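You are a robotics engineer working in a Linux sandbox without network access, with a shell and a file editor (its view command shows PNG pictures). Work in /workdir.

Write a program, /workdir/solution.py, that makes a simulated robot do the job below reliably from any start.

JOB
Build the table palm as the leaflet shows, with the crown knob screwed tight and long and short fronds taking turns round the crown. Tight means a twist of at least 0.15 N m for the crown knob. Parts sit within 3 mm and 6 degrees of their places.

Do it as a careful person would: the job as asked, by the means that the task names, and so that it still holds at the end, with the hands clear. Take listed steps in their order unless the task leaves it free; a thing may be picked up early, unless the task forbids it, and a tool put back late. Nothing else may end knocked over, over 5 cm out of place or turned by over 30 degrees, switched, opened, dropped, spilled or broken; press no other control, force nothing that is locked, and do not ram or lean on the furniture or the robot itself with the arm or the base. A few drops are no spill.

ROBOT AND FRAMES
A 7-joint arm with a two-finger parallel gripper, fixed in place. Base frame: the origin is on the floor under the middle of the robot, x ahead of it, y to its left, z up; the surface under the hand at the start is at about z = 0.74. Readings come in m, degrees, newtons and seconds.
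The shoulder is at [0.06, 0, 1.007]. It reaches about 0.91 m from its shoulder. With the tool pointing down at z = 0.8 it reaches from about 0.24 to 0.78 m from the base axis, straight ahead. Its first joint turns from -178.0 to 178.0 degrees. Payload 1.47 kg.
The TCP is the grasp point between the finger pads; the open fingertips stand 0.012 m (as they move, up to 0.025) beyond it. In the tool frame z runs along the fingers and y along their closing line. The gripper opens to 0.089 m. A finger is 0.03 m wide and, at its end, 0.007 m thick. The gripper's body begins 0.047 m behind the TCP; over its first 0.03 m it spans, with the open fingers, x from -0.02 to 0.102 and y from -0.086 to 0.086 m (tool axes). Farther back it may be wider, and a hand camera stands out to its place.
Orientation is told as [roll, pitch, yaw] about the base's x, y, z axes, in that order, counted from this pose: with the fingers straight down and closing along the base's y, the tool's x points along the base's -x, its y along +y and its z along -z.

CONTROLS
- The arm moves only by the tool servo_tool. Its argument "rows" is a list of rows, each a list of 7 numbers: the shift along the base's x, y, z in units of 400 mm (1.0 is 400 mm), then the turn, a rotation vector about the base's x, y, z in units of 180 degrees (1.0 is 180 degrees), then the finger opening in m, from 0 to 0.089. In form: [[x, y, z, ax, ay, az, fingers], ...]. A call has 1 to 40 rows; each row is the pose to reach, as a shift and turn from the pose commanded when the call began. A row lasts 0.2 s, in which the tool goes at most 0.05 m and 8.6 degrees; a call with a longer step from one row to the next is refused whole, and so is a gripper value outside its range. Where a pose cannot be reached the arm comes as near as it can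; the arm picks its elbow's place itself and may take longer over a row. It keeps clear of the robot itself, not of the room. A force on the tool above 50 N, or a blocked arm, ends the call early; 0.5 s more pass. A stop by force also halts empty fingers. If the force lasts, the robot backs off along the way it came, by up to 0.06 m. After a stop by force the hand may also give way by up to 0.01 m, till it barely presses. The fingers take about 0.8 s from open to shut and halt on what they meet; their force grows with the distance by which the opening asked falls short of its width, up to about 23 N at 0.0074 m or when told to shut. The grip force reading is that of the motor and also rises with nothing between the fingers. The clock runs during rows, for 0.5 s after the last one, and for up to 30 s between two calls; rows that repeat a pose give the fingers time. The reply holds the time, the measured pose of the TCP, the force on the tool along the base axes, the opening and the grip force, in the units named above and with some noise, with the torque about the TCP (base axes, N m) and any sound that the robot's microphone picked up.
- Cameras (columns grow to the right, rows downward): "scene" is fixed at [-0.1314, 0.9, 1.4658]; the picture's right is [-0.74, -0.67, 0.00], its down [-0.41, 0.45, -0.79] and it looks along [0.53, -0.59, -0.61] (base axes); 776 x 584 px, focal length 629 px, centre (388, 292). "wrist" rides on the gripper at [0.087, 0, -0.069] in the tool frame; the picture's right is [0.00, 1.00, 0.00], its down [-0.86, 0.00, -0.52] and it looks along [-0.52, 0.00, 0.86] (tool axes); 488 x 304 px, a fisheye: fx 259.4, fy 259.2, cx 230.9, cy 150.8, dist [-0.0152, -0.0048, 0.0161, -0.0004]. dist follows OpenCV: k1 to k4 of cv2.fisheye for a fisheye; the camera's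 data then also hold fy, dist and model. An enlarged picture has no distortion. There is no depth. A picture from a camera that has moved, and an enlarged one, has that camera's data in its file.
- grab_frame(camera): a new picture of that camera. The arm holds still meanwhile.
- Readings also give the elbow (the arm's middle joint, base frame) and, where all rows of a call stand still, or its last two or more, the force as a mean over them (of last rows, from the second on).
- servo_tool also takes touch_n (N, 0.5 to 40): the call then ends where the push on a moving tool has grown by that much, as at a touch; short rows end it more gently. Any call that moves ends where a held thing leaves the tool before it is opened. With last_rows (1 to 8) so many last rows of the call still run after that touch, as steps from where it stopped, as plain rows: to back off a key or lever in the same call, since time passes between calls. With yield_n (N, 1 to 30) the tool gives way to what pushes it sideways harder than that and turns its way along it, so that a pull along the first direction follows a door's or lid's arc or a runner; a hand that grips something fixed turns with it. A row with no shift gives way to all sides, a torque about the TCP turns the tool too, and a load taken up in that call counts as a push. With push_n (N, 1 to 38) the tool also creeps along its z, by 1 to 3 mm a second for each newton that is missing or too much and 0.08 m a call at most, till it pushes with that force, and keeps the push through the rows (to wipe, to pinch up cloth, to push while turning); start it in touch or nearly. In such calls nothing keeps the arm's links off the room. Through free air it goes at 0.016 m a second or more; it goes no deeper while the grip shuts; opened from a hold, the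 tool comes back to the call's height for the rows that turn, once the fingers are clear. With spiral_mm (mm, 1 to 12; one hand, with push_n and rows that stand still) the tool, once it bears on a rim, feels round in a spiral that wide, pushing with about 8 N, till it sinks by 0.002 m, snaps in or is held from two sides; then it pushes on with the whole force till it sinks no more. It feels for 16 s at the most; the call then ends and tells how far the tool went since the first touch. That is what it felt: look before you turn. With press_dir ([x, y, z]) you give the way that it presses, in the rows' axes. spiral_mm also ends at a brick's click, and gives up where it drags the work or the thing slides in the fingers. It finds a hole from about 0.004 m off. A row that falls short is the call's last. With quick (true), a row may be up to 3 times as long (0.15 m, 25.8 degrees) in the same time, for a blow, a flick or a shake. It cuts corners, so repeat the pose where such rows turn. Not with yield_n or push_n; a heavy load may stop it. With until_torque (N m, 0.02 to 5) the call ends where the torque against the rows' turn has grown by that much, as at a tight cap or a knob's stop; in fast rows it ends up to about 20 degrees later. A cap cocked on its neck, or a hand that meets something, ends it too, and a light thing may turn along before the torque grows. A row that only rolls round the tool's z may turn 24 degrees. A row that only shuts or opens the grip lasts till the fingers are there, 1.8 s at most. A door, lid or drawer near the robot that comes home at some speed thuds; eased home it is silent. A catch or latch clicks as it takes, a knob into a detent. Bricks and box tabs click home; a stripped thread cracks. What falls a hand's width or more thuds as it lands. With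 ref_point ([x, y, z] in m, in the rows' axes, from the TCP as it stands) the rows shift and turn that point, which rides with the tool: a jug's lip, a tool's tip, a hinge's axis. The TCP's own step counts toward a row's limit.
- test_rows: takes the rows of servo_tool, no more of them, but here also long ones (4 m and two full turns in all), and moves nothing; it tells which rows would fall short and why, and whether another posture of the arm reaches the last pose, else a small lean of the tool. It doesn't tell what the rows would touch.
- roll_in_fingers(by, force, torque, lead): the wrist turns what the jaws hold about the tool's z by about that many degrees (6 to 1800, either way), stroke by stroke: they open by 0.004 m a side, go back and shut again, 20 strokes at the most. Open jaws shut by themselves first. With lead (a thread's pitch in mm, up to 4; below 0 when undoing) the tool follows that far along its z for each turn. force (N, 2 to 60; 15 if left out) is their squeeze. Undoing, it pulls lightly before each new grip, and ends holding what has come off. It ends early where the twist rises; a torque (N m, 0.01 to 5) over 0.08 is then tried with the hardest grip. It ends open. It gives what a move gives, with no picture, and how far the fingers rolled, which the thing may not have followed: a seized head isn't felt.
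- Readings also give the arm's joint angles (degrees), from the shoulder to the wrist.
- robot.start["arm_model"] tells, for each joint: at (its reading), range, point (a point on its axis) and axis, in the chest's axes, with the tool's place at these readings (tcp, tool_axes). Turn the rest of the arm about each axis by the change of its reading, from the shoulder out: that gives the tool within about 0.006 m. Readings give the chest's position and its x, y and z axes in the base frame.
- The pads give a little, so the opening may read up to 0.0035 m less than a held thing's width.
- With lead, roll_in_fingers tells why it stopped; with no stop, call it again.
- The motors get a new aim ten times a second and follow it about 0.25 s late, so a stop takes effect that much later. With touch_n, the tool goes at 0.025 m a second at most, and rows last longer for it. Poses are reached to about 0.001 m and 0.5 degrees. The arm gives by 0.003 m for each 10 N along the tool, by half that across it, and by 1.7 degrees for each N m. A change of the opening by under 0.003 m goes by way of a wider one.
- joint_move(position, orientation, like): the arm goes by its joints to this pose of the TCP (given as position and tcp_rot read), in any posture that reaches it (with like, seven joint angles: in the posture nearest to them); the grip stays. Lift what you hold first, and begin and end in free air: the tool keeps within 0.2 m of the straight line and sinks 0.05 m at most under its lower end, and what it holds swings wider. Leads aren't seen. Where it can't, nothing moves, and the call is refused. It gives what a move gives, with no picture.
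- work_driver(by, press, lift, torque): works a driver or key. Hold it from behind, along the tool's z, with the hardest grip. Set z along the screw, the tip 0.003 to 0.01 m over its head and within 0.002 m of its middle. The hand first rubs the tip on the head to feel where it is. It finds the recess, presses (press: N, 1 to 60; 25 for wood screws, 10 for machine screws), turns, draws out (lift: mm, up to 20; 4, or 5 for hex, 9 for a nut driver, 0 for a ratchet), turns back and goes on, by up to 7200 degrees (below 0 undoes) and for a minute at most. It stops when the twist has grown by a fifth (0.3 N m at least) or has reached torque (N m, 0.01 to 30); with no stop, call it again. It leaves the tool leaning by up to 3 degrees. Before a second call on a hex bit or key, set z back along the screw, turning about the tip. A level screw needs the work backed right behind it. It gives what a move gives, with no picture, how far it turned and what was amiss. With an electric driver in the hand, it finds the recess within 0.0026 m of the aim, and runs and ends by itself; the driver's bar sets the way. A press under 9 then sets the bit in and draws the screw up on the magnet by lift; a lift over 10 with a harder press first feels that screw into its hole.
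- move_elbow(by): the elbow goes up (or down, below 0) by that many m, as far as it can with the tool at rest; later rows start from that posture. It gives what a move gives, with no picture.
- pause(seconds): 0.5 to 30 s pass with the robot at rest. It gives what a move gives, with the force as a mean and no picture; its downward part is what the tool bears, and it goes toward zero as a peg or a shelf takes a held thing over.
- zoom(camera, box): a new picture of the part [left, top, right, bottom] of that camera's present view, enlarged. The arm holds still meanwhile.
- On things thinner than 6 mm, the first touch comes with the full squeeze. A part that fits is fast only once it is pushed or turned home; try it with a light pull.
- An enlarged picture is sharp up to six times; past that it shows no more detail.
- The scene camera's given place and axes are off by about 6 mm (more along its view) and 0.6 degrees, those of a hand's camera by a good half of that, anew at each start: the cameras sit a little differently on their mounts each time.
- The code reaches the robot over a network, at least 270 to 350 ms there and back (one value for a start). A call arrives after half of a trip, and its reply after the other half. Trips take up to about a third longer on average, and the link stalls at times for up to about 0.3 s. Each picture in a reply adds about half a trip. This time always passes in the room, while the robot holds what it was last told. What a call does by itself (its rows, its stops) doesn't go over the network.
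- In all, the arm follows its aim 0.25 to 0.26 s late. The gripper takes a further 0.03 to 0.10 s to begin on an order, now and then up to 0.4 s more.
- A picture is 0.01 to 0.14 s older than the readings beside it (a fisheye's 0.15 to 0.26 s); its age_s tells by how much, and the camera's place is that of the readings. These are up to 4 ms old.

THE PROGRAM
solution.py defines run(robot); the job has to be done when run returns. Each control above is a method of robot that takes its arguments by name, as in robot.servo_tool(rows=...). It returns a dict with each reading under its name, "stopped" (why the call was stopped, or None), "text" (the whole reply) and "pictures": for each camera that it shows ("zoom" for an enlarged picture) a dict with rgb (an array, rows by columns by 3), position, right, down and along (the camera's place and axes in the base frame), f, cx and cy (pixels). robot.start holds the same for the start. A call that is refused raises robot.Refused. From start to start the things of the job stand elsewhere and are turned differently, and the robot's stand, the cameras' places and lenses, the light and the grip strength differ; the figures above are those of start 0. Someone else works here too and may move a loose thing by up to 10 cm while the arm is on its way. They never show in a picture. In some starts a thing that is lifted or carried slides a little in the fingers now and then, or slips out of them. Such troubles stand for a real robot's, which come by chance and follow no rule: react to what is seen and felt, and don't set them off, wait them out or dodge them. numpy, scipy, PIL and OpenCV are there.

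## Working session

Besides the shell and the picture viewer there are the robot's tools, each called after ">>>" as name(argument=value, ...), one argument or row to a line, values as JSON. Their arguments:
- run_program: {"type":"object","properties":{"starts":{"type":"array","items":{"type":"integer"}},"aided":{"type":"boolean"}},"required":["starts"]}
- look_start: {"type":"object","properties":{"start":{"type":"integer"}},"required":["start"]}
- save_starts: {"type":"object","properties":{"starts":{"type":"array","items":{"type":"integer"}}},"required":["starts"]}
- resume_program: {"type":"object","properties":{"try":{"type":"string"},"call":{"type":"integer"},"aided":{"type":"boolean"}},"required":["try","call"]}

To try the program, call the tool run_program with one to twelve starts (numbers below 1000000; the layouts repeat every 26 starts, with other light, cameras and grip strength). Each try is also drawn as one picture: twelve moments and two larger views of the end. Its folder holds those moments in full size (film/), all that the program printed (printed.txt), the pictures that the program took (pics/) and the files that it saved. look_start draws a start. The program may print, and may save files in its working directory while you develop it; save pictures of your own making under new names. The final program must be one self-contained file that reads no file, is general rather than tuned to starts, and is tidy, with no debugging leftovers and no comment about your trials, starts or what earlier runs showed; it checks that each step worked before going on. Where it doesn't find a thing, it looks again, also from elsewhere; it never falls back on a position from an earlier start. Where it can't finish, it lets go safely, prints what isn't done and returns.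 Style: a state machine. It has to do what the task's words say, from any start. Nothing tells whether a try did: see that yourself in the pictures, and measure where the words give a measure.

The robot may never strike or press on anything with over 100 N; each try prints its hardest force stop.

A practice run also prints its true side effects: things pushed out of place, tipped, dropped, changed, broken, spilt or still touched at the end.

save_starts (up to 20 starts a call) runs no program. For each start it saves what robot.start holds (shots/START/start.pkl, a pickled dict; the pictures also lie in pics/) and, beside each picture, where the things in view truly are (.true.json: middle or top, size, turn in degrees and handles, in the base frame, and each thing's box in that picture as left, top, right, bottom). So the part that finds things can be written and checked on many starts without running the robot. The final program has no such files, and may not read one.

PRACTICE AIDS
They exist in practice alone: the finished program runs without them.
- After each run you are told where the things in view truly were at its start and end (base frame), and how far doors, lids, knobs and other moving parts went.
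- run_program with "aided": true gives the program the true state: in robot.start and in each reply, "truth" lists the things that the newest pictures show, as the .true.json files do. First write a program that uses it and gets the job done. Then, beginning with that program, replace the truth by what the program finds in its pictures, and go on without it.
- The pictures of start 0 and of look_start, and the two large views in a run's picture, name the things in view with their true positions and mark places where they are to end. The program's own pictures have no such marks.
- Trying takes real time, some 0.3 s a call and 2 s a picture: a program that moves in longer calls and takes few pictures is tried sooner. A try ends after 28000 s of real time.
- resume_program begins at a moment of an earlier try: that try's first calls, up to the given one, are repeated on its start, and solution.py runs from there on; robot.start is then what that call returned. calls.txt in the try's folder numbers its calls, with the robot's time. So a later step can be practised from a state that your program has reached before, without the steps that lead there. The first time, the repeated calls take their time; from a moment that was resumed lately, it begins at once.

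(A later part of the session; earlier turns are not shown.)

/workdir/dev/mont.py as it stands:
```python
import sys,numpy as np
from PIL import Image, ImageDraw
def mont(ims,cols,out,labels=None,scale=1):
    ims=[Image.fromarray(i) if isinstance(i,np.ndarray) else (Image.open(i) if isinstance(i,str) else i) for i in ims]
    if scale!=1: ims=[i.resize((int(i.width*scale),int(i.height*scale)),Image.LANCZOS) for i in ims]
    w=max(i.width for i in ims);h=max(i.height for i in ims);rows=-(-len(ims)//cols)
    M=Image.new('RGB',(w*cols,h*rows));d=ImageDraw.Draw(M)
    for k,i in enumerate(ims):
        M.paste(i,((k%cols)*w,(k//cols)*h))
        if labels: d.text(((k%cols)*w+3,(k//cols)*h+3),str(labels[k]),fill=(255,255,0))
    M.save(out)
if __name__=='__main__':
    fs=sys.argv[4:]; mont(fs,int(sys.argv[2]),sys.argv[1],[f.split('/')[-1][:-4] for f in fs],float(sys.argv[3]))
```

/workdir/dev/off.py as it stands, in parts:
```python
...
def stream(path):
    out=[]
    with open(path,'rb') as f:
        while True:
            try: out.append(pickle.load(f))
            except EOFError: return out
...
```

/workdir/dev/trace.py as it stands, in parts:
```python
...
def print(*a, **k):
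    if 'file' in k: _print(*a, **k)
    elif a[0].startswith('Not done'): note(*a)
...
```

```bash
cd /workdir; for s in 2 6 9; do echo "=== $s"; awk '/>> choose/{f=1} f' runs/015_start$s/notes.txt | cut -c1-170; done | head -230
```

```text
=== 2
[68 v19] >> choose long frond [ 469.8 -359.1  765.3] yaw-18 tilt162.8
[68 v19] >> inspect long frond t 101.0
[74 v21]    refit q0.95 moved 1.9 [ 469.8 -359.8  763.5] yaw-17 tilt161.6 | truth d[ 1.2 -0.3 -0.5] yaw-17 tilt162
[74 v21] >> pick long frond t 138.1
[74 v21]    plan turn_over cost 10.3 tilt 37/85 tip [20.  0. 16.] x [ 0.9  0.  -0.3] goal [395.5 356.8 865.8] yaw0 tilt74.7
[77 v22]    refit q0.95 moved 0.1 [ 469.8 -359.8  763.4] yaw-17 tilt161.6 | truth d[ 1.1 -0.2 -0.5] yaw-17 tilt162
[82 v22]    width 0.0078
[82 v22] >> lift long frond t 159.8
[84 v22] >> turn_over long frond t 162.9
[89 v22]    press 2 part at [395.2 356.7 865.3] off [-0.2 -0.1  5.8] F [ 0.2 -0.1  0.9]
[90 v22]    ease 0.0078 0.0078 5.0 [-0.2   0.33  0.22]
[92 v22]    swing [-0.6 -0.3  3. ] [-0.01, -0.12, -0.02] 0.0078 5.0 off [-0.2  0.6  0.6] ([0.412, 0.357, 0.807], 64)
[94 v22]    swing [-0.4  0.3  1.3] [0.03, -0.03, -0.01] 0.0078 5.2 off [-1.1  0.4 -0.3] ([0.4, 0.357, 0.8], 51)
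[96 v22]    swing [-0.6 -0.5  1.1] [0.04, 0.0, 0.01] 0.0078 5.6 off [-0.9  0.6 -0.4] ([0.39, 0.357, 0.789], 37)
[98 v22]    swing [0.3 0.3 0.5] [0.01, -0.05, 0.02] 0.0078 5.2 off [ 0.9  0.9 -0.8] ([0.383, 0.357, 0.776], 23)
[100 v22]    swing [-0.6  0.   5.6] [-0.04, -0.1, 0.0] 0.0078 5.1 off [0.1 0.5 2.1] ([0.374, 0.357, 0.765], 13)
[103 v22] >> inspect long frond t 200.2
[109 v24]    refit q0.96 moved 6.9 [312.9 356.9 767.1] yaw-0 tilt13.8 | truth d[ 0.7 -0.4 -0.4] yaw0 tilt13
[109 v24] >> inspect_holder long frond t 211.3
[116 v26]    holder [ 0.  -0.2  0. ]
[116 v26] >> pick long frond t 233.6
[116 v26]    plan park cost 3.7 tilt 14/0 tip [9. 0. 6.] x [1. 0. 0.] goal [ 428.5 -283.7  765.9] yaw0 tilt0.0
[119 v27]    refit q0.95 moved 0.3 [313.  357.  766.8] yaw-0 tilt13.8 | truth d[ 0.8 -0.3 -0.7] yaw0 tilt13
[124 v27]    width 0.0082
[124 v27] >> lift long frond t 250.6
[126 v27] >> park long frond t 253.5
[129 v28]    inhand prior  | truth d[ 1.1  0.1 -1.3] yaw0 tilt2 KEPT [0. 0. 0.] [0. 0. 0.]  | truth d[ 1.1  0.1 -1.3] yaw0 tilt2
[134 v28]    press 3 part at [ 428.3 -283.4  766.2] off [-0.3  0.5  7.4] F [0.1 0.5 0.1]
[135 v28]    press 5 part at [ 428.9 -283.6  766.3] off [ 0.7 -0.5  6.4] F [0.5 0.4 1.6]
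[138 v28] >> inspect long frond t 275.7
[144 v30]    refit q0.96 moved 1.6 [ 429.4 -283.7  767.2] yaw0 tilt4.0 | truth d[ 0.8 -0.4  0.4] yaw0 tilt3
[144 v30] >> inspect_holder long frond t 284.3
[150 v32]    holder [0.2 0.  0. ]
[150 v32] >> pick long frond t 295.3
[150 v32]    plan park cost 4.7 tilt 4/0 tip [9. 0. 6.] x [1. 0. 0.] goal [427.4 -88.6 765.9] yaw0 tilt0.0
[153 v33]    refit q0.96 moved 0.2 [ 429.5 -283.8  767. ] yaw0 tilt4.0 | truth d[ 0.9 -0.5  0.2] yaw0 tilt3
[158 v33]    width 0.0078
[158 v33] >> lift long frond t 310.0
[161 v33]    weight 0.27
[162 v33] >> park long frond t 316.7
[165 v34]    inhand prior  | truth d[ 0.8  0.8 -0.4] yaw0 tilt1 KEPT [0. 0. 0.] [0. 0. 0.]  | truth d[ 0.8  0.8 -0.4] yaw0 tilt1
[169 v34]    press 3 part at [427.7 -88.4 766.8] off [0.5 0.3 7.9] F [-0.2 -0.3  1.6]
[170 v34]    press 5 part at [427.7 -88.4 766.8] off [0.  0.  6.9] F [-0.1 -0.1  1.1]
[181 v36]    refit q0.96 moved 1.7 [428.1 -87.9 767.3] yaw0 tilt4.0 | truth d[0.5 0.5 0.4] yaw0 tilt3
[181 v36] >> choose short frond [412.1 -49.7 754.7] yaw149 tilt75.3
[181 v36] >> inspect short frond t 347.9
[187 v38]    refit q0.93 moved 0.9 [412.8 -49.1 754.8] yaw149 tilt75.2 | truth d[-0.4  0.6 -1.3] yaw149 tilt76
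[187 v38] >> inspect_holder short frond t 358.0
[193 v40]    holder [-0.3 -0.3  0. ]
[193 v40] >> pick short frond t 372.4
[193 v40]    plan park cost 18.9 tilt 38/58 tip [12. -1. 20.] x [ 0.4 -0.6  0.6] goal [ 288.7 -284.9  765.9] yaw-180 tilt0.0
[196 v41]    refit q0.93 moved 0.4 [412.7 -49.4 754.9] yaw149 tilt75.9 | truth d[-0.4  0.3 -0.7] yaw149 tilt76
[201 v41]    width 0.0128
[201 v41] >> lift short frond t 389.8
[203 v41] >> park short frond t 392.8
[207 v42]    inhand prior  | truth d[-0.9  1.1  0.3] yaw-179 tilt1 KEPT [0. 0. 0.] [0. 0. 0.]  | truth d[-0.9  1.1  0.3] yaw-179 tilt1
[211 v42]    press 3 part at [ 289.  -284.8  766.4] off [0.4 0.1 7.5] F [1.  0.5 0.3]
[212 v42]    press 5 part at [ 289.  -285.   766.4] off [-0.1 -0.1  6.5] F [ 0.3 -0.2  0.2]
[222 v44]    refit q0.96 moved 0.9 [ 288.3 -284.8  766.7] yaw-180 tilt3.6 | truth d[-0.4 -0.   0.7] yaw-180 tilt3
[222 v44] >> finish short frond t 438.0
[223 v44] END 0 443.2 cpu 67
=== 6
[66 v19] >> choose long frond [ 434.3 -262.1  760. ] yaw65 tilt161.1
[66 v19] >> inspect long frond t 93.6
[72 v21]    refit q0.93 moved 0.8 [ 434.3 -261.8  759.2] yaw65 tilt159.9 | truth d[ 0.6  0.7 -0.9] yaw66 tilt160
[72 v21] >> pick long frond t 129.4
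[72 v21]    plan turn_over cost 14.2 tilt 59/65 tip [16.  0.  9.] x [ 0.8  0.  -0.6] goal [ 485.2 -292.5  857.8] yaw30 tilt74.7
[75 v22]    refit q0.92 moved 0.1 [ 434.3 -261.7  759.3] yaw65 tilt159.9 | truth d[ 0.6  0.7 -0.9] yaw66 tilt160
[80 v22]    width 0.0082
[80 v22] >> lift long frond t 150.2
[82 v22] >> turn_over long frond t 153.1
[86 v22]    press 2 part at [ 484.  -292.3  857.6] off [-0.6  0.5  5.8] F [-0.4 -0.2 -0.5]
[87 v22]    ease 0.0082 0.0067 0.0 [ 0.17  0.05 -0.06]
[89 v22]    swing [-0.3  0.8  0. ] [0.0, 0.01, 0.02] 0.0067 0.1 off [-0.7 -0.8 -0.4] ([0.623, -0.235, 0.768], 162)
[91 v22]    swing [ 0.3  0.1 -0.2] [-0.02, 0.0, -0.01] 0.0067 0.1 off [-1.1  0.5 -0.8] ([0.623, -0.235, 0.768], 162)
[93 v22]    swing [-1.4  0.3 -0.7] [0.0, -0.05, 0.0] 0.0067 0.1 off [ 0.1 -0.3 -0.8] ([0.623, -0.235, 0.768], 162)
[95 v22]    swing [-0.4  0.  -0.1] [-0.04, 0.04, 0.01] 0.0067 0.0 off [-0.3  0.2  1.1] ([0.623, -0.235, 0.768], 162)
[97 v22]    swing [0.3 0.7 0. ] [0.03, 0.0, -0.02] 0.0067 0.0 off [-0.4 -1.1  0.1] ([0.623, -0.235, 0.768], 162)
[100 v22] >> inspect long frond t 182.4
[106 v24]    refit None
[106 v24] !! inspect Lost the long frond is not where it was
[106 v24] >> recover long frond t 190.0
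[106 v24] >> survey long frond t 190.0
[142 v35]    pot [-2.  -2.1  0. ]
[142 v35] >> map_table long frond t 236.9
[142 v35]    map [('crowcr', 1.0), ('crowkn', 0.84), ('longfr', 0.92), ('longfr', 0.92), ('longfr', 0.93), ('longfr', 0.93), ('shorfr', 0.91), ('shorfr', 0.92), ('shorfr'
[142 v35] >> choose long frond [ 710.2 -116.9  773.5] yaw131 tilt169.7
[142 v35] >> inspect long frond t 236.9
[150 v37]    refit q0.94 moved 0.5 [ 709.8 -116.6  773.7] yaw131 tilt169.5 | truth d[-0.   0.7 -0.5] yaw131 tilt170
[150 v37] >> pick long frond t 272.1
[150 v37]    plan turn_over cost 3.4 tilt 10/85 tip [12.  0. 20.] x [-1.  0. -0.] goal [ 482.2 -273.7  865.4] yaw-150 tilt94.7
[153 v38]    refit q0.92 moved 0.1 [ 709.8 -116.7  773.7] yaw131 tilt169.9 | truth d[-0.   0.7 -0.9] yaw131 tilt170
[158 v38]    width 0.0081
[158 v38] >> lift long frond t 301.5
[160 v38] >> turn_over long frond t 304.3
[166 v38]    press 2 part at [ 480.3 -273.8  865. ] off [-1.   0.4  6.3] F [0.  0.  1.1]
[167 v38]    ease 0.0081 0.0071 0.1 [0.05 0.18 0.25]
[169 v38]    swing [ 0.7 -0.6 -0.1] [0.01, 0.01, 0.0] 0.0071 0.0 off [-0.7 -0.4 -0.3] ([0.57, -0.235, 0.768], 160)
[171 v38]    swing [-0.3  1.  -0.3] [-0.03, -0.02, -0.01] 0.0071 0.1 off [-0.6 -0.5 -0.6] ([0.57, -0.235, 0.768], 160)
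[173 v38]    swing [-0.3  0.5 -0.3] [0.01, 0.01, -0.05] 0.0071 0.0 off [0.3 0.4 0. ] ([0.57, -0.235, 0.768], 160)
[175 v38]    swing [-0.2 -0.1 -0.8] [-0.02, 0.0, 0.03] 0.0071 0.1 off [-0.   0.8  0.6] ([0.57, -0.235, 0.768], 160)
[177 v38]    swing [-0.4  0.1 -0.2] [0.0, -0.02, 0.02] 0.0071 0.0 off [-0.1  0.7  0.1] ([0.57, -0.235, 0.768], 160)
[180 v38] >> inspect long frond t 335.2
[186 v40]    refit None
[186 v40] !! inspect Lost the long frond is not where it was
[186 v40] >> recover long frond t 343.2
[186 v40] >> survey long frond t 343.2
[224 v51]    pot [-2.  4.  0.]
[224 v51] >> map_table long frond t 389.9
[224 v51]    map [('cocori', 0.91), ('crowcr', 1.0), ('crowkn', 0.83), ('longfr', 0.89), ('longfr', 0.91), ('longfr', 0.92), ('longfr', 0.94), ('shorfr', 0.92), ('shorfr'
[224 v51] >> choose long frond [ 650.8 -180.7  764.8] yaw-110 tilt162.6
[224 v51] >> inspect long frond t 389.9
[230 v53]    refit q0.95 moved 1.5 [ 651.7 -181.1  763.6] yaw-110 tilt161.7 | truth d[ 0.4 -0.4 -0.4] yaw-110 tilt162
[230 v53] >> pick long frond t 426.5
[230 v53]    plan turn_over cost 12.9 tilt 37/85 tip [ 9.  0. 12.] x [-0.9 -0.   0.3] goal [ 364.2 -284.4  857.8] yaw60 tilt74.7
[233 v54]    refit q0.95 moved 0.2 [ 651.6 -181.1  763.4] yaw-110 tilt161.6 | truth d[ 0.3 -0.3 -0.5] yaw-110 tilt162
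[238 v54]    width 0.0081
[238 v54] >> lift long frond t 444.1
[240 v54] >> turn_over long frond t 447.1
[244 v54]    press 2 part at [ 365.4 -284.1  858.1] off [ 0.7 -0.5  5.7] F [ 0.4  1.2 -0.5]
[245 v54]    ease 0.0081 0.0081 4.3 [-0.33 -0.33  0.24]
[247 v54]    swing [-0.6 -1.7  2.6] [0.1, -0.04, -0.02] 0.0081 4.2 off [-1.  -0.   0.3] ([0.373, -0.268, 0.799], 64)
[249 v54]    swing [ 0.7 -0.4  1.1] [0.09, -0.06, 0.01] 0.0081 3.7 off [-0.1 -0.5 -0.4] ([0.368, -0.279, 0.792], 51)
[251 v54]    swing [ 0.3 -0.4  1. ] [0.0, -0.05, -0.01] 0.0081 4.2 off [-0.5  0.5  0.5] ([0.363, -0.286, 0.782], 39)
[253 v54]    swing [-0.3 -0.7 -0.2] [0.02, -0.04, -0.01] 0.0081 4.2 off [-0.6 -0.1  0.4] ([0.359, -0.293, 0.77], 26)
[255 v54]    swing [0.3 0.1 0.5] [0.07, -0.05, 0.0] 0.0081 4.5 off [-0.3  0.1  0.5] ([0.356, -0.298, 0.757], 13)
[258 v54] >> inspect long frond t 475.3
[264 v56]    refit q0.95 moved 13.5 [ 329.5 -353.8  741. ] yaw62 tilt5.3 | truth d[ 0.7  1.4 -0.2] yaw62 tilt4
[264 v56] >> inspect_holder long frond t 483.8
[270 v58]    holder [-0.2  0.   0. ]
[270 v58] >> pick long frond t 493.9
[270 v58]    plan park cost 5.1 tilt 5/0 tip [9. 0. 6.] x [1. 0. 0.] goal [ 341.1 -135.2  765.9] yaw2 tilt0.0
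[275 v59]    refit q0.95 moved 0.2 [ 329.5 -353.8  740.9] yaw62 tilt5.3 | truth d[ 0.5  1.5 -0.4] yaw62 tilt4
[280 v59]    width 0.0079
[280 v59] >> lift long frond t 510.3
[282 v59] >> park long frond t 513.3
[285 v60]    inhand prior  | truth d[ 1.2 -0.3 -0.4] yaw2 tilt1 KEPT [0. 0. 0.] [0. 0. 0.]  | truth d[ 1.2 -0.3 -0.4] yaw2 tilt1
[289 v60]    press 3 part at [ 341.3 -135.6  766.7] off [ 0.3 -0.4  7.8] F [-0.8  0.3  0.5]
[290 v60]    press 5 part at [ 341.4 -135.6  766.7] off [0.1 0.  6.8] F [-0.4  0.2  0.3]
[293 v60] >> inspect long frond t 530.4
[299 v62]    refit q0.94 moved 1.1 [ 342.  -134.7  766.2] yaw2 tilt3.5 | truth d[ 1.3  0.3 -0.2] yaw2 tilt3
[299 v62] >> inspect_holder long frond t 538.5
[305 v64]    holder [0.  0.2 0. ]
[305 v64] >> pick long frond t 548.0
[305 v64]    plan park cost 4.7 tilt 4/0 tip [9. 0. 6.] x [1. 0. 0.] goal [ 480.8 -130.4  765.9] yaw2 tilt0.0
[308 v65]    refit q0.95 moved 0.2 [ 342.  -134.9  766.2] yaw2 tilt3.6 | truth d[ 1.3  0.  -0.3] yaw2 tilt3
[313 v65]    width 0.0078
[313 v65] >> lift long frond t 560.8
[316 v65]    weight 0.1
[317 v65] >> park long frond t 566.9
[320 v66]    inhand prior  | truth d[ 1.9 -0.2  0.2] yaw2 tilt0 KEPT [0. 0. 0.] [0. 0. 0.]  | truth d[ 1.9 -0.2  0.2] yaw2 tilt0
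[325 v66]    press 3 part at [ 481.3 -130.2  766.4] off [0.5 0.2 7.5] F [0.3 0.  0.4]
[326 v66]    press 5 part at [ 481.2 -130.3  766.4] off [-0.1 -0.1  6.5] F [0.5 0.7 1. ]
[335 v68]    refit q0.95 moved 1.3 [ 481.6 -130.1  766.8] yaw2 tilt3.9 | truth d[ 1.  -0.3  0.1] yaw2 tilt3
[335 v68] >> choose long frond [ 616.5 -194.6  761. ] yaw-140 tilt161.8
[335 v68] >> inspect long frond t 593.9
[341 v70]    refit q0.94 moved 0.6 [ 616.2 -194.5  760.5] yaw-140 tilt160.6 | truth d[-0.  -0.1 -0.4] yaw-141 tilt160
[341 v70] >> pick long frond t 602.2
[341 v70]    plan turn_over cost 16.5 tilt 29/85 tip [12.  0. 12.] x [-1.   0.   0.2] goal [ 486.9 -303.3  863.5] yaw30 tilt84.7
[344 v71]    refit q0.93 moved 0.4 [ 616.3 -194.5  760.1] yaw-140 tilt160.6 | truth d[ 0.1 -0.1 -0.7] yaw-141 tilt160
[349 v71]    width 0.0079
[349 v71] >> lift long frond t 620.0
[351 v71] >> turn_over long frond t 623.0
[355 v71]    press 2 part at [ 487.7 -303.2  864.9] off [ 0.1 -0.4  7.6] F [0.  0.  0.5]
[356 v71]    ease 0.0079 0.0079 4.0 [-0.04  0.34  0.46]
[358 v71]    swing [-0.4 -0.5  2.6] [0.02, -0.05, 0.0] 0.0079 3.8 off [-0.8  0.5  1. ] ([0.49, -0.301, 0.803], 73)
[360 v71]    swing [-0.6 -0.4  2.1] [0.03, -0.07, -0.03] 0.0079 3.9 off [-0.  -0.1  0.6] ([0.478, -0.309, 0.796], 58)
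[362 v71]    swing [-0.7 -0.3  0.3] [-0.01, 0.01, -0.02] 0.0079 4.9 off [ 0.2 -0.2 -0.3] ([0.467, -0.315, 0.785], 42)
[364 v71]    swing [-0.5 -0.2  0.3] [0.02, 0.0, 0.02] 0.0079 4.5 off [ 0.5 -0.4  0.5] ([0.459, -0.32, 0.772], 27)
[366 v71]    swing [-0.7 -0.9  1. ] [0.05, -0.02, 0.0] 0.0079 4.5 off [-0.5  0.  -1. ] ([0.452, -0.323, 0.755], 11)
[369 v71] >> inspect long frond t 649.9
[375 v73]    refit q0.95 moved 14.4 [ 405.7 -353.9  740.1] yaw32 tilt4.8 | truth d[ 1.9  0.6 -0.6] yaw32 tilt4
[375 v73] >> inspect_holder long frond t 657.7
[381 v75]    holder [-0.2  0.   0. ]
[381 v75] >> pick long frond t 667.0
[381 v75]    plan park cost 4.9 tilt 5/0 tip [9. 0. 6.] x [1. 0. 0.] goal [ 340.9 -134.9  765.9] yaw2 tilt0.0
[384 v76]    refit q0.95 moved 0.4 [ 405.4 -353.9  740.4] yaw32 tilt5.1 | truth d[ 1.6  0.6 -0.5] yaw32 tilt4
[388 v76]    width 0.0079
[388 v76] >> lift long frond t 679.3
[390 v76] >> park long frond t 682.1
[393 v77]    inhand prior  | truth d[1.5 0.9 0.3] yaw2 tilt1 KEPT [0. 0. 0.] [0. 0. 0.]  | truth d[1.5 0.9 0.3] yaw2 tilt1
[399 v77]    press 3 part at [ 340.5 -134.5  766.5] off [-0.2  0.5  7.5] F [-0.5 -0.3 -0.1]
[400 v77]    press 5 part at [ 340.7 -134.8  766.5] off [-0.1 -0.4  6.6] F [ 0.2 -0.2  0.3]
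[409 v79]    refit q0.95 moved 1.2 [ 341.7 -134.1  766.5] yaw2 tilt3.5 | truth d[1.  0.7 0.1] yaw2 tilt3
[409 v79] >> finish long frond t 709.0
[410 v79] END 0 712.5 cpu 144
=== 9
[72 v19] >> choose long frond [ 315.1 -227.5  760.5] yaw-49 tilt161.1
[72 v19] >> inspect long frond t 98.2
[78 v21]    refit q0.95 moved 0.6 [ 315.4 -227.1  760.3] yaw-49 tilt160.4 | truth d[ 0.7 -0.7 -0.5] yaw-49 tilt160
[78 v21] >> pick long frond t 132.0
[78 v21]    plan turn_over cost 11.6 tilt 20/85 tip [12.  0. 16.] x [1. 0. 0.] goal [ 456.2 -339.3  865.5] yaw180 tilt94.7
[81 v22]    refit q0.95 moved 0.1 [ 315.4 -227.1  760.1] yaw-49 tilt160.5 | truth d[ 0.7 -0.6 -0.6] yaw-49 tilt160
[86 v22]    width 0.0079
[86 v22] >> lift long frond t 154.1
[88 v22] >> turn_over long frond t 157.0
[94 v22]    press 2 part at [ 456.7 -340.8  865.3] off [-0.  -1.4  5.1] F [ 0.1 -0.4  0.9]
[95 v22]    ease 0.0079 0.0079 2.8 [-0.21  0.45  0.71]
[97 v22]    swing [-0.6 -0.2  1.8] [-0.03, -0.03, -0.03] 0.0079 3.5 off [-0.1 -0.   0.8] ([0.446, -0.34, 0.805], 84)
[99 v22]    swing [-0.2 -0.1  3.6] [-0.01, -0.08, 0.03] 0.0079 2.8 off [ 0.6 -0.4  2.4] ([0.428, -0.34, 0.801], 68)
[101 v22]    swing [-0.7 -0.2  1.1] [0.0, -0.08, 0.01] 0.0079 3.0 off [1.2 0.2 0.2] ([0.415, -0.339, 0.79], 49)
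[103 v22]    swing [0. 0. 1.] [0.0, -0.03, -0.03] 0.0079 3.6 off [ 0.8 -0.6 -0.8] ([0.403, -0.34, 0.774], 29)
[105 v22]    swing [-1.4  2.2  5.3] [0.14, 0.02, -0.05] 0.0079 3.8 off [1.1 0.9 1.5] ([0.395, -0.338, 0.757], 13)
[108 v22] >> inspect long frond t 186.9
[114 v24]    refit q0.95 moved 5.5 [ 333.9 -337.9  758.8] yaw0 tilt13.5 | truth d[ 0.8  0.2 -0.3] yaw0 tilt13
[114 v24] >> inspect_holder long frond t 194.4
[120 v26]    holder [-0.5 -0.2  0. ]
[120 v26] >> pick long frond t 203.7
[120 v26]    plan park cost 3.5 tilt 14/0 tip [9. 0. 6.] x [1. 0. 0.] goal [ 370.8 -170.2  766. ] yaw-4 tilt0.0
[123 v27]    refit q0.95 moved 0.2 [ 334.  -337.9  758.7] yaw0 tilt13.5 | truth d[ 0.9  0.4 -0.4] yaw0 tilt13
[128 v27]    width 0.008
[128 v27] >> lift long frond t 220.3
[130 v27] >> park long frond t 223.2
[135 v28]    inhand prior  | truth d[ 1.5  0.2 -0.2] yaw-3 tilt1 KEPT [0. 0. 0.] [0. 0. 0.]  | truth d[ 1.5  0.2 -0.2] yaw-3 tilt1
[141 v28]    press 3 part at [ 371.  -170.6  766.6] off [ 0.4 -0.7  7.5] F [ 0.4  0.5 -0.2]
[142 v28]    press 5 part at [ 371.1 -170.6  766.7] off [0.  0.4 6.6] F [-0.7  0.4  0.7]
[145 v28] >> inspect long frond t 244.3
[153 v30]    refit q0.94 moved 1.5 [ 372.  -170.4  767. ] yaw-4 tilt3.7 | truth d[1.2 0.5 0.4] yaw-4 tilt3
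[153 v30] >> inspect_holder long frond t 254.8
[159 v32]    holder [0.4 0.  0. ]
[159 v32] >> pick long frond t 263.6
[159 v32]    plan park cost 4.5 tilt 4/0 tip [9. 0. 6.] x [1. 0. 0.] goal [519.5 -50.  766. ] yaw-4 tilt0.0
[164 v33]    refit q0.95 moved 0.0 [ 372.  -170.5  767. ] yaw-4 tilt3.8 | truth d[1.2 0.5 0.3] yaw-4 tilt3
[169 v33]    width 0.0078
[169 v33] >> lift long frond t 278.9
[172 v33]    weight 0.11
[173 v33] >> park long frond t 285.4
[176 v34]    inhand prior  | truth d[ 1.3 -0.4 -0.5] yaw-4 tilt1 KEPT [0. 0. 0.] [0. 0. 0.]  | truth d[ 1.3 -0.4 -0.5] yaw-4 tilt1
[181 v34]    press 3 part at [519.6 -49.5 766.8] off [0.1 0.4 7.8] F [0.7 0.2 0.3]
```

```bash
cd /workdir; cat dev/dbg.py dev/trace.py dev/x_fronds.py dev/off.py dev/build.py
```

```text
# ---- debug layer (development only)
import pickle as _pk, time as _time
LOG = []
TAG = ['']
_shoot = Arm.shoot
def _logged_shoot(self, target, radius):
    v = _shoot(self, target, radius)
    e = dict(tag=TAG[0], raw=v.raw, f=v.focal, c=v.centre, told=v.told, tool=v.tool, opening=v.opening, off=self.camera.offsets[-1],
             target=np.array(target), time=self.reply.get('time'), truth=_TRUTH[0], n=_CALLS[0], mount=self.camera.mount.copy(), gains=self.camera.gains.copy(), joints=self.joints.copy())
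    v.index = len(LOG); LOG.append(1)
    with open('views.pkl', 'ab') as f: _pk.dump(e, f)
    return v
Arm.shoot = _logged_shoot
_TRUTH = [None]; _CALLS = [0]
def note(*a):
    with open('notes.txt', 'a') as f: print(f'[{_CALLS[0]} v{len(LOG)}]', *a, file=f)
class Spy:
    def __init__(self, robot):
        self._r = robot; self.start = robot.start; self.Refused = robot.Refused
        _TRUTH[0] = robot.start.get('truth')
        _pk.dump(dict(robot.start), open('start.pkl', 'wb'))
    def __getattr__(self, name):
        fn = getattr(self._r, name)
        def call(**k):
            _CALLS[0] += 1
            try: r = fn(**k)
            except self._r.Refused as e:
                with open('calls.log', 'a') as f: print(_CALLS[0], name, 'REFUSED', e, file=f)
                raise
            if r.get('truth') is not None and name in ('zoom', 'grab_frame'): _TRUTH[0] = r['truth']
            with open('calls.log', 'a') as f:
                print(_CALLS[0], TAG[0], name, {a: (len(b) if a == 'rows' else b) for a, b in k.items()}, 't', r.get('time'), r.get('position'), r.get('tcp_rot'), 'F', r.get('mean force', r.get('wrist_force')), 'M', r.get('moment'), 'w', r.get('opening'), r.get('grasp_force'),
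                      'STOP ' + str(r['stopped']) if r.get('stopped') else '', [l for l in r.get('text', '').split('\n') if l.split(':')[0] not in _KNOWN][:6] if name != 'zoom' else '', file=f)
            return r
        return call
_KNOWN = {'time', 'position', 'tcp_rot', 'wrist_force', 'moment', 'opening', 'grasp_force', 'joint angles', 'elbow', 'chest position', 'chest axes', 'mean force', ''}
np.set_printoptions(precision=4, suppress=True, linewidth=200)
# ---- tracing of the job (development only)
def _short(T):
    return f"{(T[:3,3]*1000).round(1)} yaw{azimuth_of(T[:3,0]):.0f} tilt{angle_between(T[:3,2],Z):.1f}"
def _truth_near(name, p):
    T = [t for t in (_TRUTH[0] or []) if name.split()[-1] in t['name']]
    if not T: return ''
    t = min(T, key=lambda t: np.linalg.norm(p - t['centre']))
    return f" | truth d{((p - t['centre'])*1000).round(1)} yaw{t['yaw']:.0f} tilt{t['tilt']}"
def _wrap_state(name):
    f = getattr(Job, name)
    def g(self):
        TAG[0] = name; t = _time.process_time()
        note('>>', name, self.part.kind.name if self.part else '', 't', self.arm.reply['time'])
        if name == 'pick':
            h = self.plan.hold; tool = self.part.pose @ h.grasp
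            note('   plan', self.deliver.__name__, f'cost {self.plan.cost:.1f} tilt {angle_between(tool[:3,2],-Z):.0f}/{angle_between((self.plan.goal@h.grasp)[:3,2],-Z):.0f} tip', (apply(h.grasp, finger_tip(h.width)*Z)*1000).round(), 'x', h.grasp[:3,0].round(1), 'goal', _short(self.plan.goal))
        _pk.dump((name, _CALLS[0], len(LOG), self.site.table, self.site.pot, self.site.leaflet, self.site.rack, self.site.boards, [(p.kind.name, p.pose) for p in self.site.loose], [(p.kind.name, p.pose) for p in self.site.built],
                  self.part and (self.part.kind.name, self.part.pose), self.in_hand, self.plan and self.plan.goal), open('states.pkl', 'ab'))
        try: r = f(self)
        except Trouble as e:
            note('!!', name, type(e).__name__, e); raise
        if name == 'map_table':
            note('   map', sorted((p.kind.name.split()[0][:4] + p.kind.name.split()[-1][:2], round(float(p.quality), 2)) for p in self.site.loose), 'cpu', round(_time.process_time() - t))
        if name == 'measure_crown': note('   crown', _short(self.site.crown().pose), _truth_near('slotted', self.site.crown().middle))
        if name == 'pick': note('   width', self.arm.width)
        return r
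    g.__name__ = name
    setattr(Job, name, g)
for _n in [n for n, f in vars(Job).items() if callable(f) and getattr(f, '__code__', None) and f.__code__.co_argcount == 1 and n not in ('run', '__init__', 'update_views', 'load_bodies', 'check_load', 'check_pot', 'hold_over_rod', 'leave_loose')]: _wrap_state(_n)
_refit, _inhand, _fit_pot, _fit_frond = refit, fit_in_hand, fit_pot, fit_frond
def refit(views, part, site):
    r = _refit(views, part, site)
    note('   refit', None if r is None else f'q{r.quality:.2f} moved {gap(r.pose, part.pose)[0]*1000:.1f} ' + _short(r.pose) + _truth_near(r.kind.name, r.middle)); return r
def fit_in_hand(view, part, site):
    T = _inhand(view, part, site); a = inverse(view.tool)
    note('   inhand', 'prior', _truth_near(part.kind.name, part.middle), 'KEPT' if T is part.pose else '', (((a @ T)[:3,3] - (a @ part.pose)[:3,3])*1000).round(1), rotvec_of((a @ T)[:3,:3] @ (a @ part.pose)[:3,:3].T).round(1), _truth_near(part.kind.name, apply(T, part.kind.middle))); return T
def fit_pot(views, T, *a, **k):
    r = _fit_pot(views, T, *a, **k)
    if TAG[0] not in ('calibrate',): note('   pot', None if r is None else ((r[:3,3] - T[:3,3])*1000).round(1))
    return r
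def fit_frond(views, frond, site, covers, cells, **o):
    r = _fit_frond(views, frond, site, covers, cells, **o)
    if TAG[0] == 'check_frond':
        d = inverse(frond.pose) @ r.pose
        note('   planted', f'q{r.quality:.2f}', (d[:3,3]*1000).round(1), rotvec_of(d[:3,:3]).round(1), _truth_near(r.kind.name, apply(_JOB[0].plan.goal, r.kind.middle)))
    return r
_fit_crown, _on_trunk, _psthere, _fit_outline = fit_crown, on_trunk, palm_still_there, fit_outline
def fit_crown(views, site, covers=()):
    r = _fit_crown(views, site, covers); c = site.crown()
    note('   crownfit', None if r is None else (((r[:3,3]-c.pose[:3,3])*1000).round(1), round(wrap(azimuth_of(r[:3,0])-azimuth_of(c.pose[:3,0])),1), _truth_near('slotted', apply(r, c.kind.middle)), 'my yaw', round(azimuth_of(r[:3,0]),1))); return r
def on_trunk(view, part):
    r = _on_trunk(view, part); note('   on_trunk', r, round(angle_between(view.eye-part.middle, Z)), _truth_near(part.kind.name, part.middle)); return r
def fit_outline(views, shape, T, *a, **k):
    r = _fit_outline(views, shape, T, *a, **k)
    if shape is KNOB and TAG[0] in ('tighten', 'plant', 'check_knob'): note('   knobfit', ((r[0][:3,3]-T[:3,3])*1000).round(1), round(r[1],2), round(r[2],2), _truth_near('knob', apply(r[0], KNOB.middle)))
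    return r
_press = Job.press_down
def _logged_press(self, tool, touch):
    r = _press(self, tool, touch); T = self.arm.tool @ self.in_hand
    note('   press', touch, 'part at', (T[:3,3]*1000).round(1), 'off', ((self.arm.tool[:3,3]-tool[:3,3])*1000).round(1), 'F', self.arm.force); return r
Job.press_down = _logged_press
_print = print
def print(*a, **k):
    if 'file' in k: _print(*a, **k)
    elif a[0].startswith('Not done'): note(*a)
_fit_holder, _weight, _ease = fit_holder, Arm.weight, Arm.ease_grip
def fit_holder(views, holder, site):
    r = _fit_holder(views, holder, site); note('   holder', None if r is None else ((r[:3,3]-holder[:3,3])*1000).round(1)); return r
def _w(self):
    r = _weight(self); note('   weight', round(r, 2)); return r
def _e(self):
    w = self.width; _ease(self); note('   ease', w, self.width, self.reply['grasp_force'], self.force)
Arm.weight, Arm.ease_grip = _w, _e
Job.PATIENCE = 7
_JOB = [None]
def run(robot):
    _JOB[0] = Job(Spy(robot)); _JOB[0].run(); note('END', len(_JOB[0].site.built), _JOB[0].arm.reply['time'], 'cpu', round(_time.process_time()))
# ---- harness: only the frond detours
Job.PATIENCE = 9
def _choose(self):
    site = self.site
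    parts = [p for p in site.loose if isinstance(p.kind, Frond) and site.holder_of(p) is None and self.passed_over.count(p) < 2 and (p.pose[2, 2] < 0.8 or p.moved)]
    if not parts or self.arm.reply['time'] > 700: return self.finish
    self.part = min(parts, key=lambda p: p.pose[2, 2]); note('>> choose', self.part.kind.name, _short(self.part.pose))
    return self.inspect
_choose.__name__ = 'choose'; Job.choose = _choose
Planner.to_plant = lambda self: None
_insp = Job.inspect
def _inspect(self):
    if self.site.holder_of(self.part) is not None and getattr(self, 'again', 0) >= 1:
        vs = []
        for _ in range(2): vs.append(self.arm.look(self.part.middle, self.span(self.part), self.site.obstacles(), 0.28, 25, vs))
        self.refine(vs); return self.choose
    if self.site.holder_of(self.part) is not None: self.again = 1
    self.passed_over = [p for p in self.passed_over if p is not self.part] + [self.part]
    return _insp(self)
_inspect.__name__ = 'inspect'; Job.inspect = _inspect
_follow = Arm.follow
def _f(self, poses, *a, **k):
    if TAG[0] == 'turn_over' and len(poses) == 25:
        for i in range(0, 25, 5):
            r = _follow(self, poses[i:i + 5], *a, **k)
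            self.robot.zoom(camera='scene', box=_scene_box(self))
            t = min([t for t in _TRUTH[0] if 'frond' in t['name']], key=lambda t: np.linalg.norm(self.tool[:3, 3] - t['centre']), default=None)
            note('   swing', self.force, self.reply['moment'], self.width, self.reply['grasp_force'], 'off', ((self.tool[:3,3]-poses[i+4][:3,3])*1000).round(1), t and (t['centre'], t['tilt']))
        return r
    return _follow(self, poses, *a, **k)
def _scene_box(arm):
    c = arm.robot.start['pictures']['scene']; d = arm.tool[:3, 3] - 0.02 * Z - c['position']
    u, v = c['f'] * (d @ c['right']) / (d @ c['along']) + c['cx'], c['f'] * (d @ c['down']) / (d @ c['along']) + c['cy']
    u, v = np.clip(u, 81, 690), np.clip(v, 61, 520)
    return [int(u - 80), int(v - 60), int(u + 80), int(v + 60)]
Arm.follow = _f
import sys;sys.path.insert(0,'/workdir/dev')
from sol import *
import pickle,time,json,glob
from mont import mont
np.set_printoptions(precision=4,suppress=True,linewidth=200)
def old(s):
    D=pickle.load(open(f'/workdir/runs/009_start{s}/log.pkl','rb'));cam=CameraSetup();V=[]
    for e in D['log']:
        if e['cam']=='wrist':
            v=View(e['pic'],cam,pose(e['R'],e['p']),e['opening']);v.tag=e['tag'];V.append(v)
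    for v in V: v.update()
    return V,D,cam
def stream(path):
    out=[]
    with open(path,'rb') as f:
        while True:
            try: out.append(pickle.load(f))
            except EOFError: return out
def load(run,calibrated=True):
    d=glob.glob(f'/workdir/runs/{run}')[0];E=stream(d+'/views.pkl');cam=CameraSetup();V=[]
    cam.offsets=[e['off'] for e in E]
    if calibrated: cam.mount=E[-1]['mount'];cam.gains=E[-1]['gains']
    for e in E:
        v=View.__new__(View);v.raw=e['raw'];v.size=v.raw.shape[1::-1];v.focal=e['f'];v.centre=e['c'];v.camera=cam;v.tool=e['tool'];v.opening=e['opening'];v.told=e['told']
        v.tag=e['tag'];v.e=e;v.index=len(V);v.update();V.append(v)
    return V,pickle.load(open(d+'/start.pkl','rb')),cam
KINDS={k.name:k for k in TRUNK+[KNOB,LONG,SHORT]}
def states(run):
    d=glob.glob(f'/workdir/runs/{run}')[0];st=pickle.load(open(d+'/start.pkl','rb'));out=[]
    for name,call,nv,table,pot,leaflet,rack,boards,loose,built,part,inh,goal in stream(d+'/states.pkl'):
        s=Site(table,Kinematics(st).shoulder);s.pot,s.leaflet,s.rack,s.boards=pot,leaflet,rack,boards
        s.loose=[Part(KINDS[n],T) for n,T in loose];s.built=[Part(KINDS[n],T) for n,T in built]
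        p=None if not part else next((q for q in s.loose if q.kind.name==part[0] and np.allclose(q.pose,part[1])),Part(KINDS[part[0]],part[1]))
        out.append(dict(name=name,call=call,view=nv,site=s,part=p,in_hand=inh,goal=goal))
    return out
def overlay(v,pts=(),size=None,colour=(255,0,0),gamma=1):
    im=(255*(v.raw/255)**gamma).astype(np.uint8).copy()
    for P in pts:
        for q in v.project(P): cv2.circle(im,tuple(int(x) for x in q.clip(-999,999).round()),1,colour,-1)
    return im
def outline(v,kind,T,im=None,colour=(255,0,0)):
    im=v.raw.copy() if im is None else im
    c,_=cv2.findContours(np.uint8(v.draw(kind.bodies(T))),cv2.RETR_LIST,cv2.CHAIN_APPROX_NONE);cv2.drawContours(im,c,-1,colour,1);return im
import re
def calls(run):
    C={}
    for l in open(glob.glob(f'/workdir/runs/{run}')[0]+'/calls.log'):
        m=re.search(r"t ([\d.]+) (\[.*?\]) (\[.*?\]) F (\[.*?\]) M (\[.*?\]) w (\S+)",l)
        if m: C[int(l.split()[0])]=(pose(Rotation.from_euler('xyz',eval(m[3]),degrees=True).as_matrix()@TOOL_DOWN,eval(m[2])),np.array(eval(m[4])),float(m[6]),l)
    return C
class Stub:
    Refused=KeyError
    def __init__(s,st): s.start=st
def arm_at(st,v,tool=None,width=None):
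    a=Arm(Stub(st));a.tool=v.tool.copy() if tool is None else tool;a.aim=a.tool.copy();a.joints=v.e['joints'].copy();a.width=v.opening if width is None else width;a.opening=a.width;return a
def state_at(S,call,name):
    return [s for s in S if s['call']<=call and s['name']==name][-1]
import sys,glob
parts=sorted(glob.glob('/workdir/src/[a-z]_*.py'))
s=''.join(open(p).read() for p in parts)
open('/workdir/dev/sol.py','w').write(s)
for extra in sys.argv[1:]: s+='\n\n'+open(extra).read()
open('/workdir/solution.py','w').write(s)
compile(s,'solution.py','exec');print(len(s.split('\n')),'lines')
```

```bash
cd /workdir; awk '/>> choose/{f=1} f' runs/015_start9/notes.txt | cut -c1-150 | tail -n +38 | grep -v -E "inhand|holder \[|>> inspect_holder|width|>> lift" ; for s in 4 8; do echo "=== $s"; awk '/>> choose/{f=1} f' runs/015_start$s/notes.txt | cut -c1-150| grep -v -E "holder \[|>> inspect_holder|width|>> lift"; done | head -150
```

```text
[172 v33]    weight 0.11
[173 v33] >> park long frond t 285.4
[181 v34]    press 3 part at [519.6 -49.5 766.8] off [0.1 0.4 7.8] F [0.7 0.2 0.3]
[182 v34]    press 5 part at [520.1 -49.6 766.7] off [ 0.5 -0.1  6.7] F [-1.2 -0.3  1.2]
[193 v36]    refit q0.96 moved 1.4 [520.6 -49.7 766.9] yaw-4 tilt3.8 | truth d[0.8 0.1 0.3] yaw-4 tilt3
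[193 v36] >> choose short frond [332.3 104.3 747.9] yaw118 tilt68.5
[193 v36] >> inspect short frond t 314.5
[201 v38]    refit q0.94 moved 1.0 [332.9 104.9 748.5] yaw118 tilt69.5 | truth d[ 0.3  0.9 -0.6] yaw118 tilt70
[207 v40] >> pick short frond t 337.7
[207 v40]    plan park cost 21.6 tilt 29/66 tip [13.  0. 22.] x [ 0.5 -0.5  0.7] goal [ 371.  -170.1  766. ] yaw176 tilt0.0
[212 v41]    refit q0.94 moved 0.1 [332.9 104.9 748.4] yaw118 tilt69.7 | truth d[ 0.2  0.9 -0.3] yaw118 tilt70
[219 v41] >> park short frond t 357.1
[229 v42]    press 3 part at [ 370.8 -169.6  766.5] off [-0.2  0.3  7.4] F [ 0.7 -0.5  0.8]
[230 v42]    press 5 part at [ 370.8 -169.7  766.5] off [ 0.  -0.1  6.4] F [0.5 0.2 0.6]
[240 v44]    refit q0.95 moved 1.3 [ 369.9 -169.8  766.7] yaw176 tilt3.3 | truth d[-0.5  1.1  0.9] yaw176 tilt3
[240 v44] >> finish short frond t 401.5
[241 v44] END 0 407.1 cpu 61
=== 4
[58 v19] >> choose short frond [ 306.  -321.3  752. ] yaw-47 tilt80.6
[58 v19] >> inspect short frond t 85.9
[64 v21]    refit q0.94 moved 1.5 [ 305.8 -321.   753.5] yaw-46 tilt82.1 | truth d[ 0.8 -0.8  0.4] yaw-46 tilt82
[70 v23] >> pick short frond t 127.5
[70 v23]    plan park cost 19.5 tilt 44/51 tip [11.  5. 20.] x [-0.4  0.8 -0.5] goal [ 270.5 -187.6  766. ] yaw-180 tilt0.0
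[73 v24]    refit q0.92 moved 0.1 [ 305.8 -321.   753.4] yaw-46 tilt82.3 | truth d[ 0.9 -0.8  0.4] yaw-46 tilt82
[79 v24] >> park short frond t 145.2
[82 v25]    inhand prior  | truth d[-2.5 -0.6  2.1] yaw180 tilt2 KEPT [0. 0. 0.] [0. 0. 0.]  | truth d[-2.5 -0.6  2.1] yaw180 tilt2
[87 v25]    press 3 part at [ 271.2 -187.1  785.2] off [ 0.6  0.3 26.1] F [ 0.6 -0.8  0.8]
[91 v25]    press 3 part at [ 272.5 -188.1  785.2] off [-0.2 -0.4 26.4] F [ 0.3 -0.5 -0.1]
[97 v25]    press 3 part at [ 268.5 -187.1  769.1] off [ 0.3  0.5 10.3] F [-0.2  0.5  0.7]
[98 v25]    press 5 part at [ 268.3 -187.4  769.2] off [-0.3 -0.3  9.3] F [0.2 0.2 0.5]
[99 v25]    ease 0.0122 0.0122 5.0 [ 0.17 -0.19  0.49]
[100 v25]    press 2.5 part at [ 268.4 -187.3  769. ] off [-0.2 -0.2  9.1] F [-0.1 -0.1  0.3]
[103 v25] >> inspect short frond t 182.8
[109 v27]    refit q0.95 moved 1.1 [ 269.8 -186.9  766.4] yaw180 tilt3.1 | truth d[-0.7  0.4  0.7] yaw-180 tilt3
[115 v29] >> pick short frond t 207.5
[115 v29]    plan park cost 7.2 tilt 27/30 tip [12.  0. 13.] x [-0.9  0.  -0.5] goal [ 410.8 -317.4  766. ] yaw0 tilt0.0
[118 v30]    refit q0.96 moved 0.2 [ 269.7 -187.   766.2] yaw180 tilt3.1 | truth d[-0.8  0.   0.6] yaw-180 tilt3
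[124 v30]    weight 0.08
[125 v30] >> park short frond t 225.2
[128 v31]    inhand prior  | truth d[ 0.7 -0.5  0.2] yaw1 tilt1 KEPT [0. 0. 0.] [0. 0. 0.]  | truth d[ 0.7 -0.5  0.2] yaw1 tilt1
[133 v31]    press 3 part at [ 411.9 -317.7  782.1] off [ 1.1 -0.4 23.1] F [-0.2  1.2 -0.4]
[140 v31]    press 3 part at [ 408.7 -317.4  766.1] off [ 0.1 -0.1  7.1] F [ 0.2 -0.1  1.2]
[141 v31]    press 5 part at [ 408.9 -317.2  766.1] off [0.2 0.7 6.1] F [0.4 0.6 1.5]
[150 v33]    refit q0.96 moved 0.8 [ 410.5 -316.9  766.5] yaw0 tilt3.4 | truth d[1.2 0.3 0.6] yaw0 tilt3
[150 v33] >> choose short frond [ 729.3 -291.4  748.5] yaw169 tilt65.1
[150 v33] >> inspect short frond t 266.2
[156 v35]    refit q0.94 moved 0.9 [ 728.6 -291.4  747.9] yaw170 tilt66.7 | truth d[-1.1  0.2 -1.5] yaw170 tilt67
[162 v37] >> pick short frond t 288.4
[162 v37]    plan park cost 23.2 tilt 39/58 tip [11.  4. 19.] x [ 0.4 -0.6  0.6] goal [ 270.4 -187.5  766. ] yaw-180 tilt0.0
[165 v38]    refit q0.95 moved 0.3 [ 728.7 -291.4  748.2] yaw170 tilt66.9 | truth d[-1.1  0.1 -1.1] yaw170 tilt67
[172 v38] >> park short frond t 307.9
[176 v39]    inhand prior  | truth d[-0.1  3.2 -0.8] yaw-177 tilt3 KEPT [0. 0. 0.] [0. 0. 0.]  | truth d[-0.1  3.2 -0.8] yaw-177 tilt3
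[181 v39]    press 3 part at [ 270.3 -187.6  782.4] off [-0.4  0.2 23.4] F [-0.3  0.3  1.6]
[187 v39]    press 3 part at [ 272.3 -188.4  782.3] off [-0.2 -0.9 23.4] F [0.3 0.  1.6]
[192 v39]    press 3 part at [ 268.4 -187.5  782.5] off [ 0.3  0.  23.6] F [0.1 0.3 1.9]
[197 v39]    press 3 part at [ 270.7 -185.1  780.1] off [ 0.1  0.5 21.2] F [-0.3  0.5 -0.3]
[203 v39]    press 3 part at [ 270.1 -190.5  782.1] off [-0.3 -0.8 23.2] F [0.1 0.1 1.2]
[211 v39]    press 3 part at [ 271.7 -185.   766.3] off [-0.8  0.2  7.3] F [-2.8 -0.1  0.8]
[212 v39]    press 5 part at [ 271.6 -185.   766.3] off [-0.1  0.   6.3] F [-0.6 -0.1 -0.7]
[222 v41]    refit q0.96 moved 1.0 [ 270.3 -187.3  767. ] yaw179 tilt3.5 | truth d[-0.3  3.4  1. ] yaw180 tilt5
[222 v41] >> finish short frond t 396.3
[223 v41] END 0 401.6 cpu 53
=== 8
[120 v38] >> choose short frond [ 400.6 -172.7  749.3] yaw-111 tilt62.3
[120 v38] >> inspect short frond t 166.1
[126 v40]    refit q0.91 moved 1.1 [ 400.8 -172.4  750.3] yaw-109 tilt65.4 | truth d[-0.1 -0.9  0. ] yaw-109 tilt67
[132 v42] >> pick short frond t 209.8
[132 v42]    plan park cost 18.6 tilt 40/58 tip [11.  4. 19.] x [-0.4  0.6 -0.6] goal [270.2 -52.1 766.6] yaw-180 tilt0.0
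[135 v43]    refit q0.90 moved 0.3 [ 400.5 -172.4  750.3] yaw-109 tilt65.3 | truth d[-0.3 -1.  -0.3] yaw-109 tilt67
[142 v43] >> park short frond t 227.5
[145 v44]    inhand prior  | truth d[-0.6 -1.4  0.1] yaw-179 tilt1 KEPT [0. 0. 0.] [0. 0. 0.]  | truth d[-0.6 -1.4  0.1] yaw-179 tilt1
[152 v44]    press 3 part at [270.3 -52.4 766.7] off [ 0.1 -0.4  7. ] F [ 0.4 -0.5  0.9]
[153 v44]    press 5 part at [270.4 -52.5 766.7] off [0.2 0.1 6.2] F [1.6 1.3 0.1]
[156 v44] >> inspect short frond t 248.6
[162 v46]    refit q0.94 moved 1.2 [269.4 -51.2 766.2] yaw-180 tilt3.1 | truth d[-1.1 -1.5  0.6] yaw180 tilt4
[168 v48] >> pick short frond t 270.9
[168 v48]    plan park cost 9.3 tilt 17/20 tip [9. 0. 9.] x [-0.9  0.  -0.3] goal [ 410.1 -116.6  766.6] yaw0 tilt0.0
[171 v49]    refit q0.94 moved 0.5 [269.7 -51.  766.7] yaw-179 tilt3.2 | truth d[-0.9 -1.5  0.9] yaw180 tilt4
[179 v49]    weight 0.12
[180 v49] >> park short frond t 289.1
[183 v50]    inhand prior  | truth d[0.7 0.4 0.4] yaw0 tilt1 KEPT [0. 0. 0.] [0. 0. 0.]  | truth d[0.7 0.4 0.4] yaw0 tilt1
[188 v50]    press 3 part at [ 411.3 -115.8  780.4] off [ 1.   0.8 20.8] F [-0.6  0.7  0.8]
[194 v50]    press 3 part at [ 407.7 -117.   782.3] off [-0.2 -0.5 22.7] F [ 0.1 -0.8 -0.2]
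[199 v50]    press 3 part at [ 411.9 -117.6  780.5] off [-0.4 -1.1 20.9] F [-2.9 -0.4  1.8]
[205 v50]    press 3 part at [ 410.3 -117.3  779.7] off [ 0.2  1.4 20.1] F [0.1 0.2 0.6]
[212 v50]    press 3 part at [ 409.7 -114.9  766.3] off [-0.7 -0.6  6.7] F [ 1.1 -3.   2.3]
[213 v50]    press 5 part at [ 409.7 -114.9  766.1] off [ 0.  -0.1  5.5] F [-0.2 -1.   1.6]
[222 v52]    refit q0.95 moved 1.6 [ 410.7 -115.1  766.9] yaw-1 tilt3.3 | truth d[ 1.2 -1.9  1.1] yaw0 tilt4
[222 v52] >> finish short frond t 350.1
[223 v52] END 0 355.5 cpu 48
```

```bash
cd /workdir; ls runs/015_start4 runs/015_start4/film; cat > dev/tr.py <<'E'
import sys;sys.path.insert(0,'/workdir/dev')
from off import *
run=sys.argv[1]; key=sys.argv[2]
d=glob.glob(f'/workdir/runs/{run}')[0];E=stream(d+'/views.pkl');last={}
for i,e in enumerate(E):
    for t in e['truth'] or []:
        if key in t['name']:
            k=t['name'];c=np.array(t['centre'])
            if not any(np.linalg.norm(c-o)<0.003 for o in last.get(k,[])):
                last.setdefault(k,[]).append(c);print(i,e['n'],e['tag'],k,c,t.get('yaw'),t.get('tilt'))
E
python dev/tr.py 015_start4 frond; echo; python dev/tr.py 015_start9 frond
```

```text
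runs/015_start4:
calls.log
calls.txt
film
film.png
notes.txt
pics
printed.txt
solution.py
start.pkl
states.pkl
views.pkl

runs/015_start4/film:
00_0s.png
01_17s.png
02_40s.png
03_56s.png
04_75s.png
05_123s.png
06_152s.png
07_191s.png
08_233s.png
09_276s.png
10_354s.png
11_402s.png
0 4 survey long frond [ 0.332 -0.122  0.775] 0.0 3
0 4 survey short frond [ 0.459 -0.187  0.794] 0.0 3
0 4 survey long frond [ 0.332 -0.252  0.775] 0.0 3
0 4 survey short frond [ 0.316 -0.376  0.757] -46.0 82
0 4 survey long frond [ 0.447 -0.445  0.757] -37.0 13
0 4 survey short frond [ 0.459 -0.122  0.794] 0.0 3
0 4 survey long frond [ 0.332 -0.317  0.775] 0.0 3
0 4 survey short frond [ 0.686 -0.255  0.749] 170.0 67
24 82 park short frond [ 0.225 -0.187  0.844] 180.0 2
24 82 park long frond [ 0.261 -0.32   0.761] -30.0 70
25 106 inspect short frond [ 0.221 -0.187  0.794] -180.0 3
30 128 park short frond [ 0.458 -0.317  0.847] 1.0 1
31 147 park short frond [ 0.459 -0.317  0.794] 0.0 3
38 176 park short frond [ 0.222 -0.191  0.849] -177.0 3
39 219 park short frond [ 0.221 -0.19   0.794] 180.0 5

0 4 survey long frond [0.446 0.021 0.775] -4.0 3
0 4 survey short frond [0.335 0.161 0.75 ] 118.0 70
0 4 survey long frond [ 0.437 -0.109  0.775] -4.0 3
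0 4 survey short frond [ 0.429 -0.043  0.794] -4.0 3
0 4 survey long frond [ 0.562 -0.222  0.769] 151.0 2
0 4 survey short frond [0.573 0.012 0.794] -4.0 3
0 4 survey long frond [ 0.356 -0.272  0.768] -49.0 160
0 4 survey short frond [ 0.564 -0.118  0.794] -4.0 3
22 111 inspect long frond [ 0.395 -0.338  0.757] 0.0 13
27 135 park long frond [ 0.43  -0.174  0.828] -3.0 1
28 150 inspect long frond [ 0.539 -0.289  0.768] -159.0 162
28 150 inspect long frond [ 0.432 -0.175  0.775] -4.0 3
33 176 park long frond [ 0.578 -0.054  0.831] -4.0 1
34 188 park long frond [ 0.581 -0.054  0.775] -4.0 3
41 223 park short frond [ 0.324 -0.165  0.846] 177.0 1
42 237 park short frond [ 0.321 -0.167  0.794] 176.0 3
```

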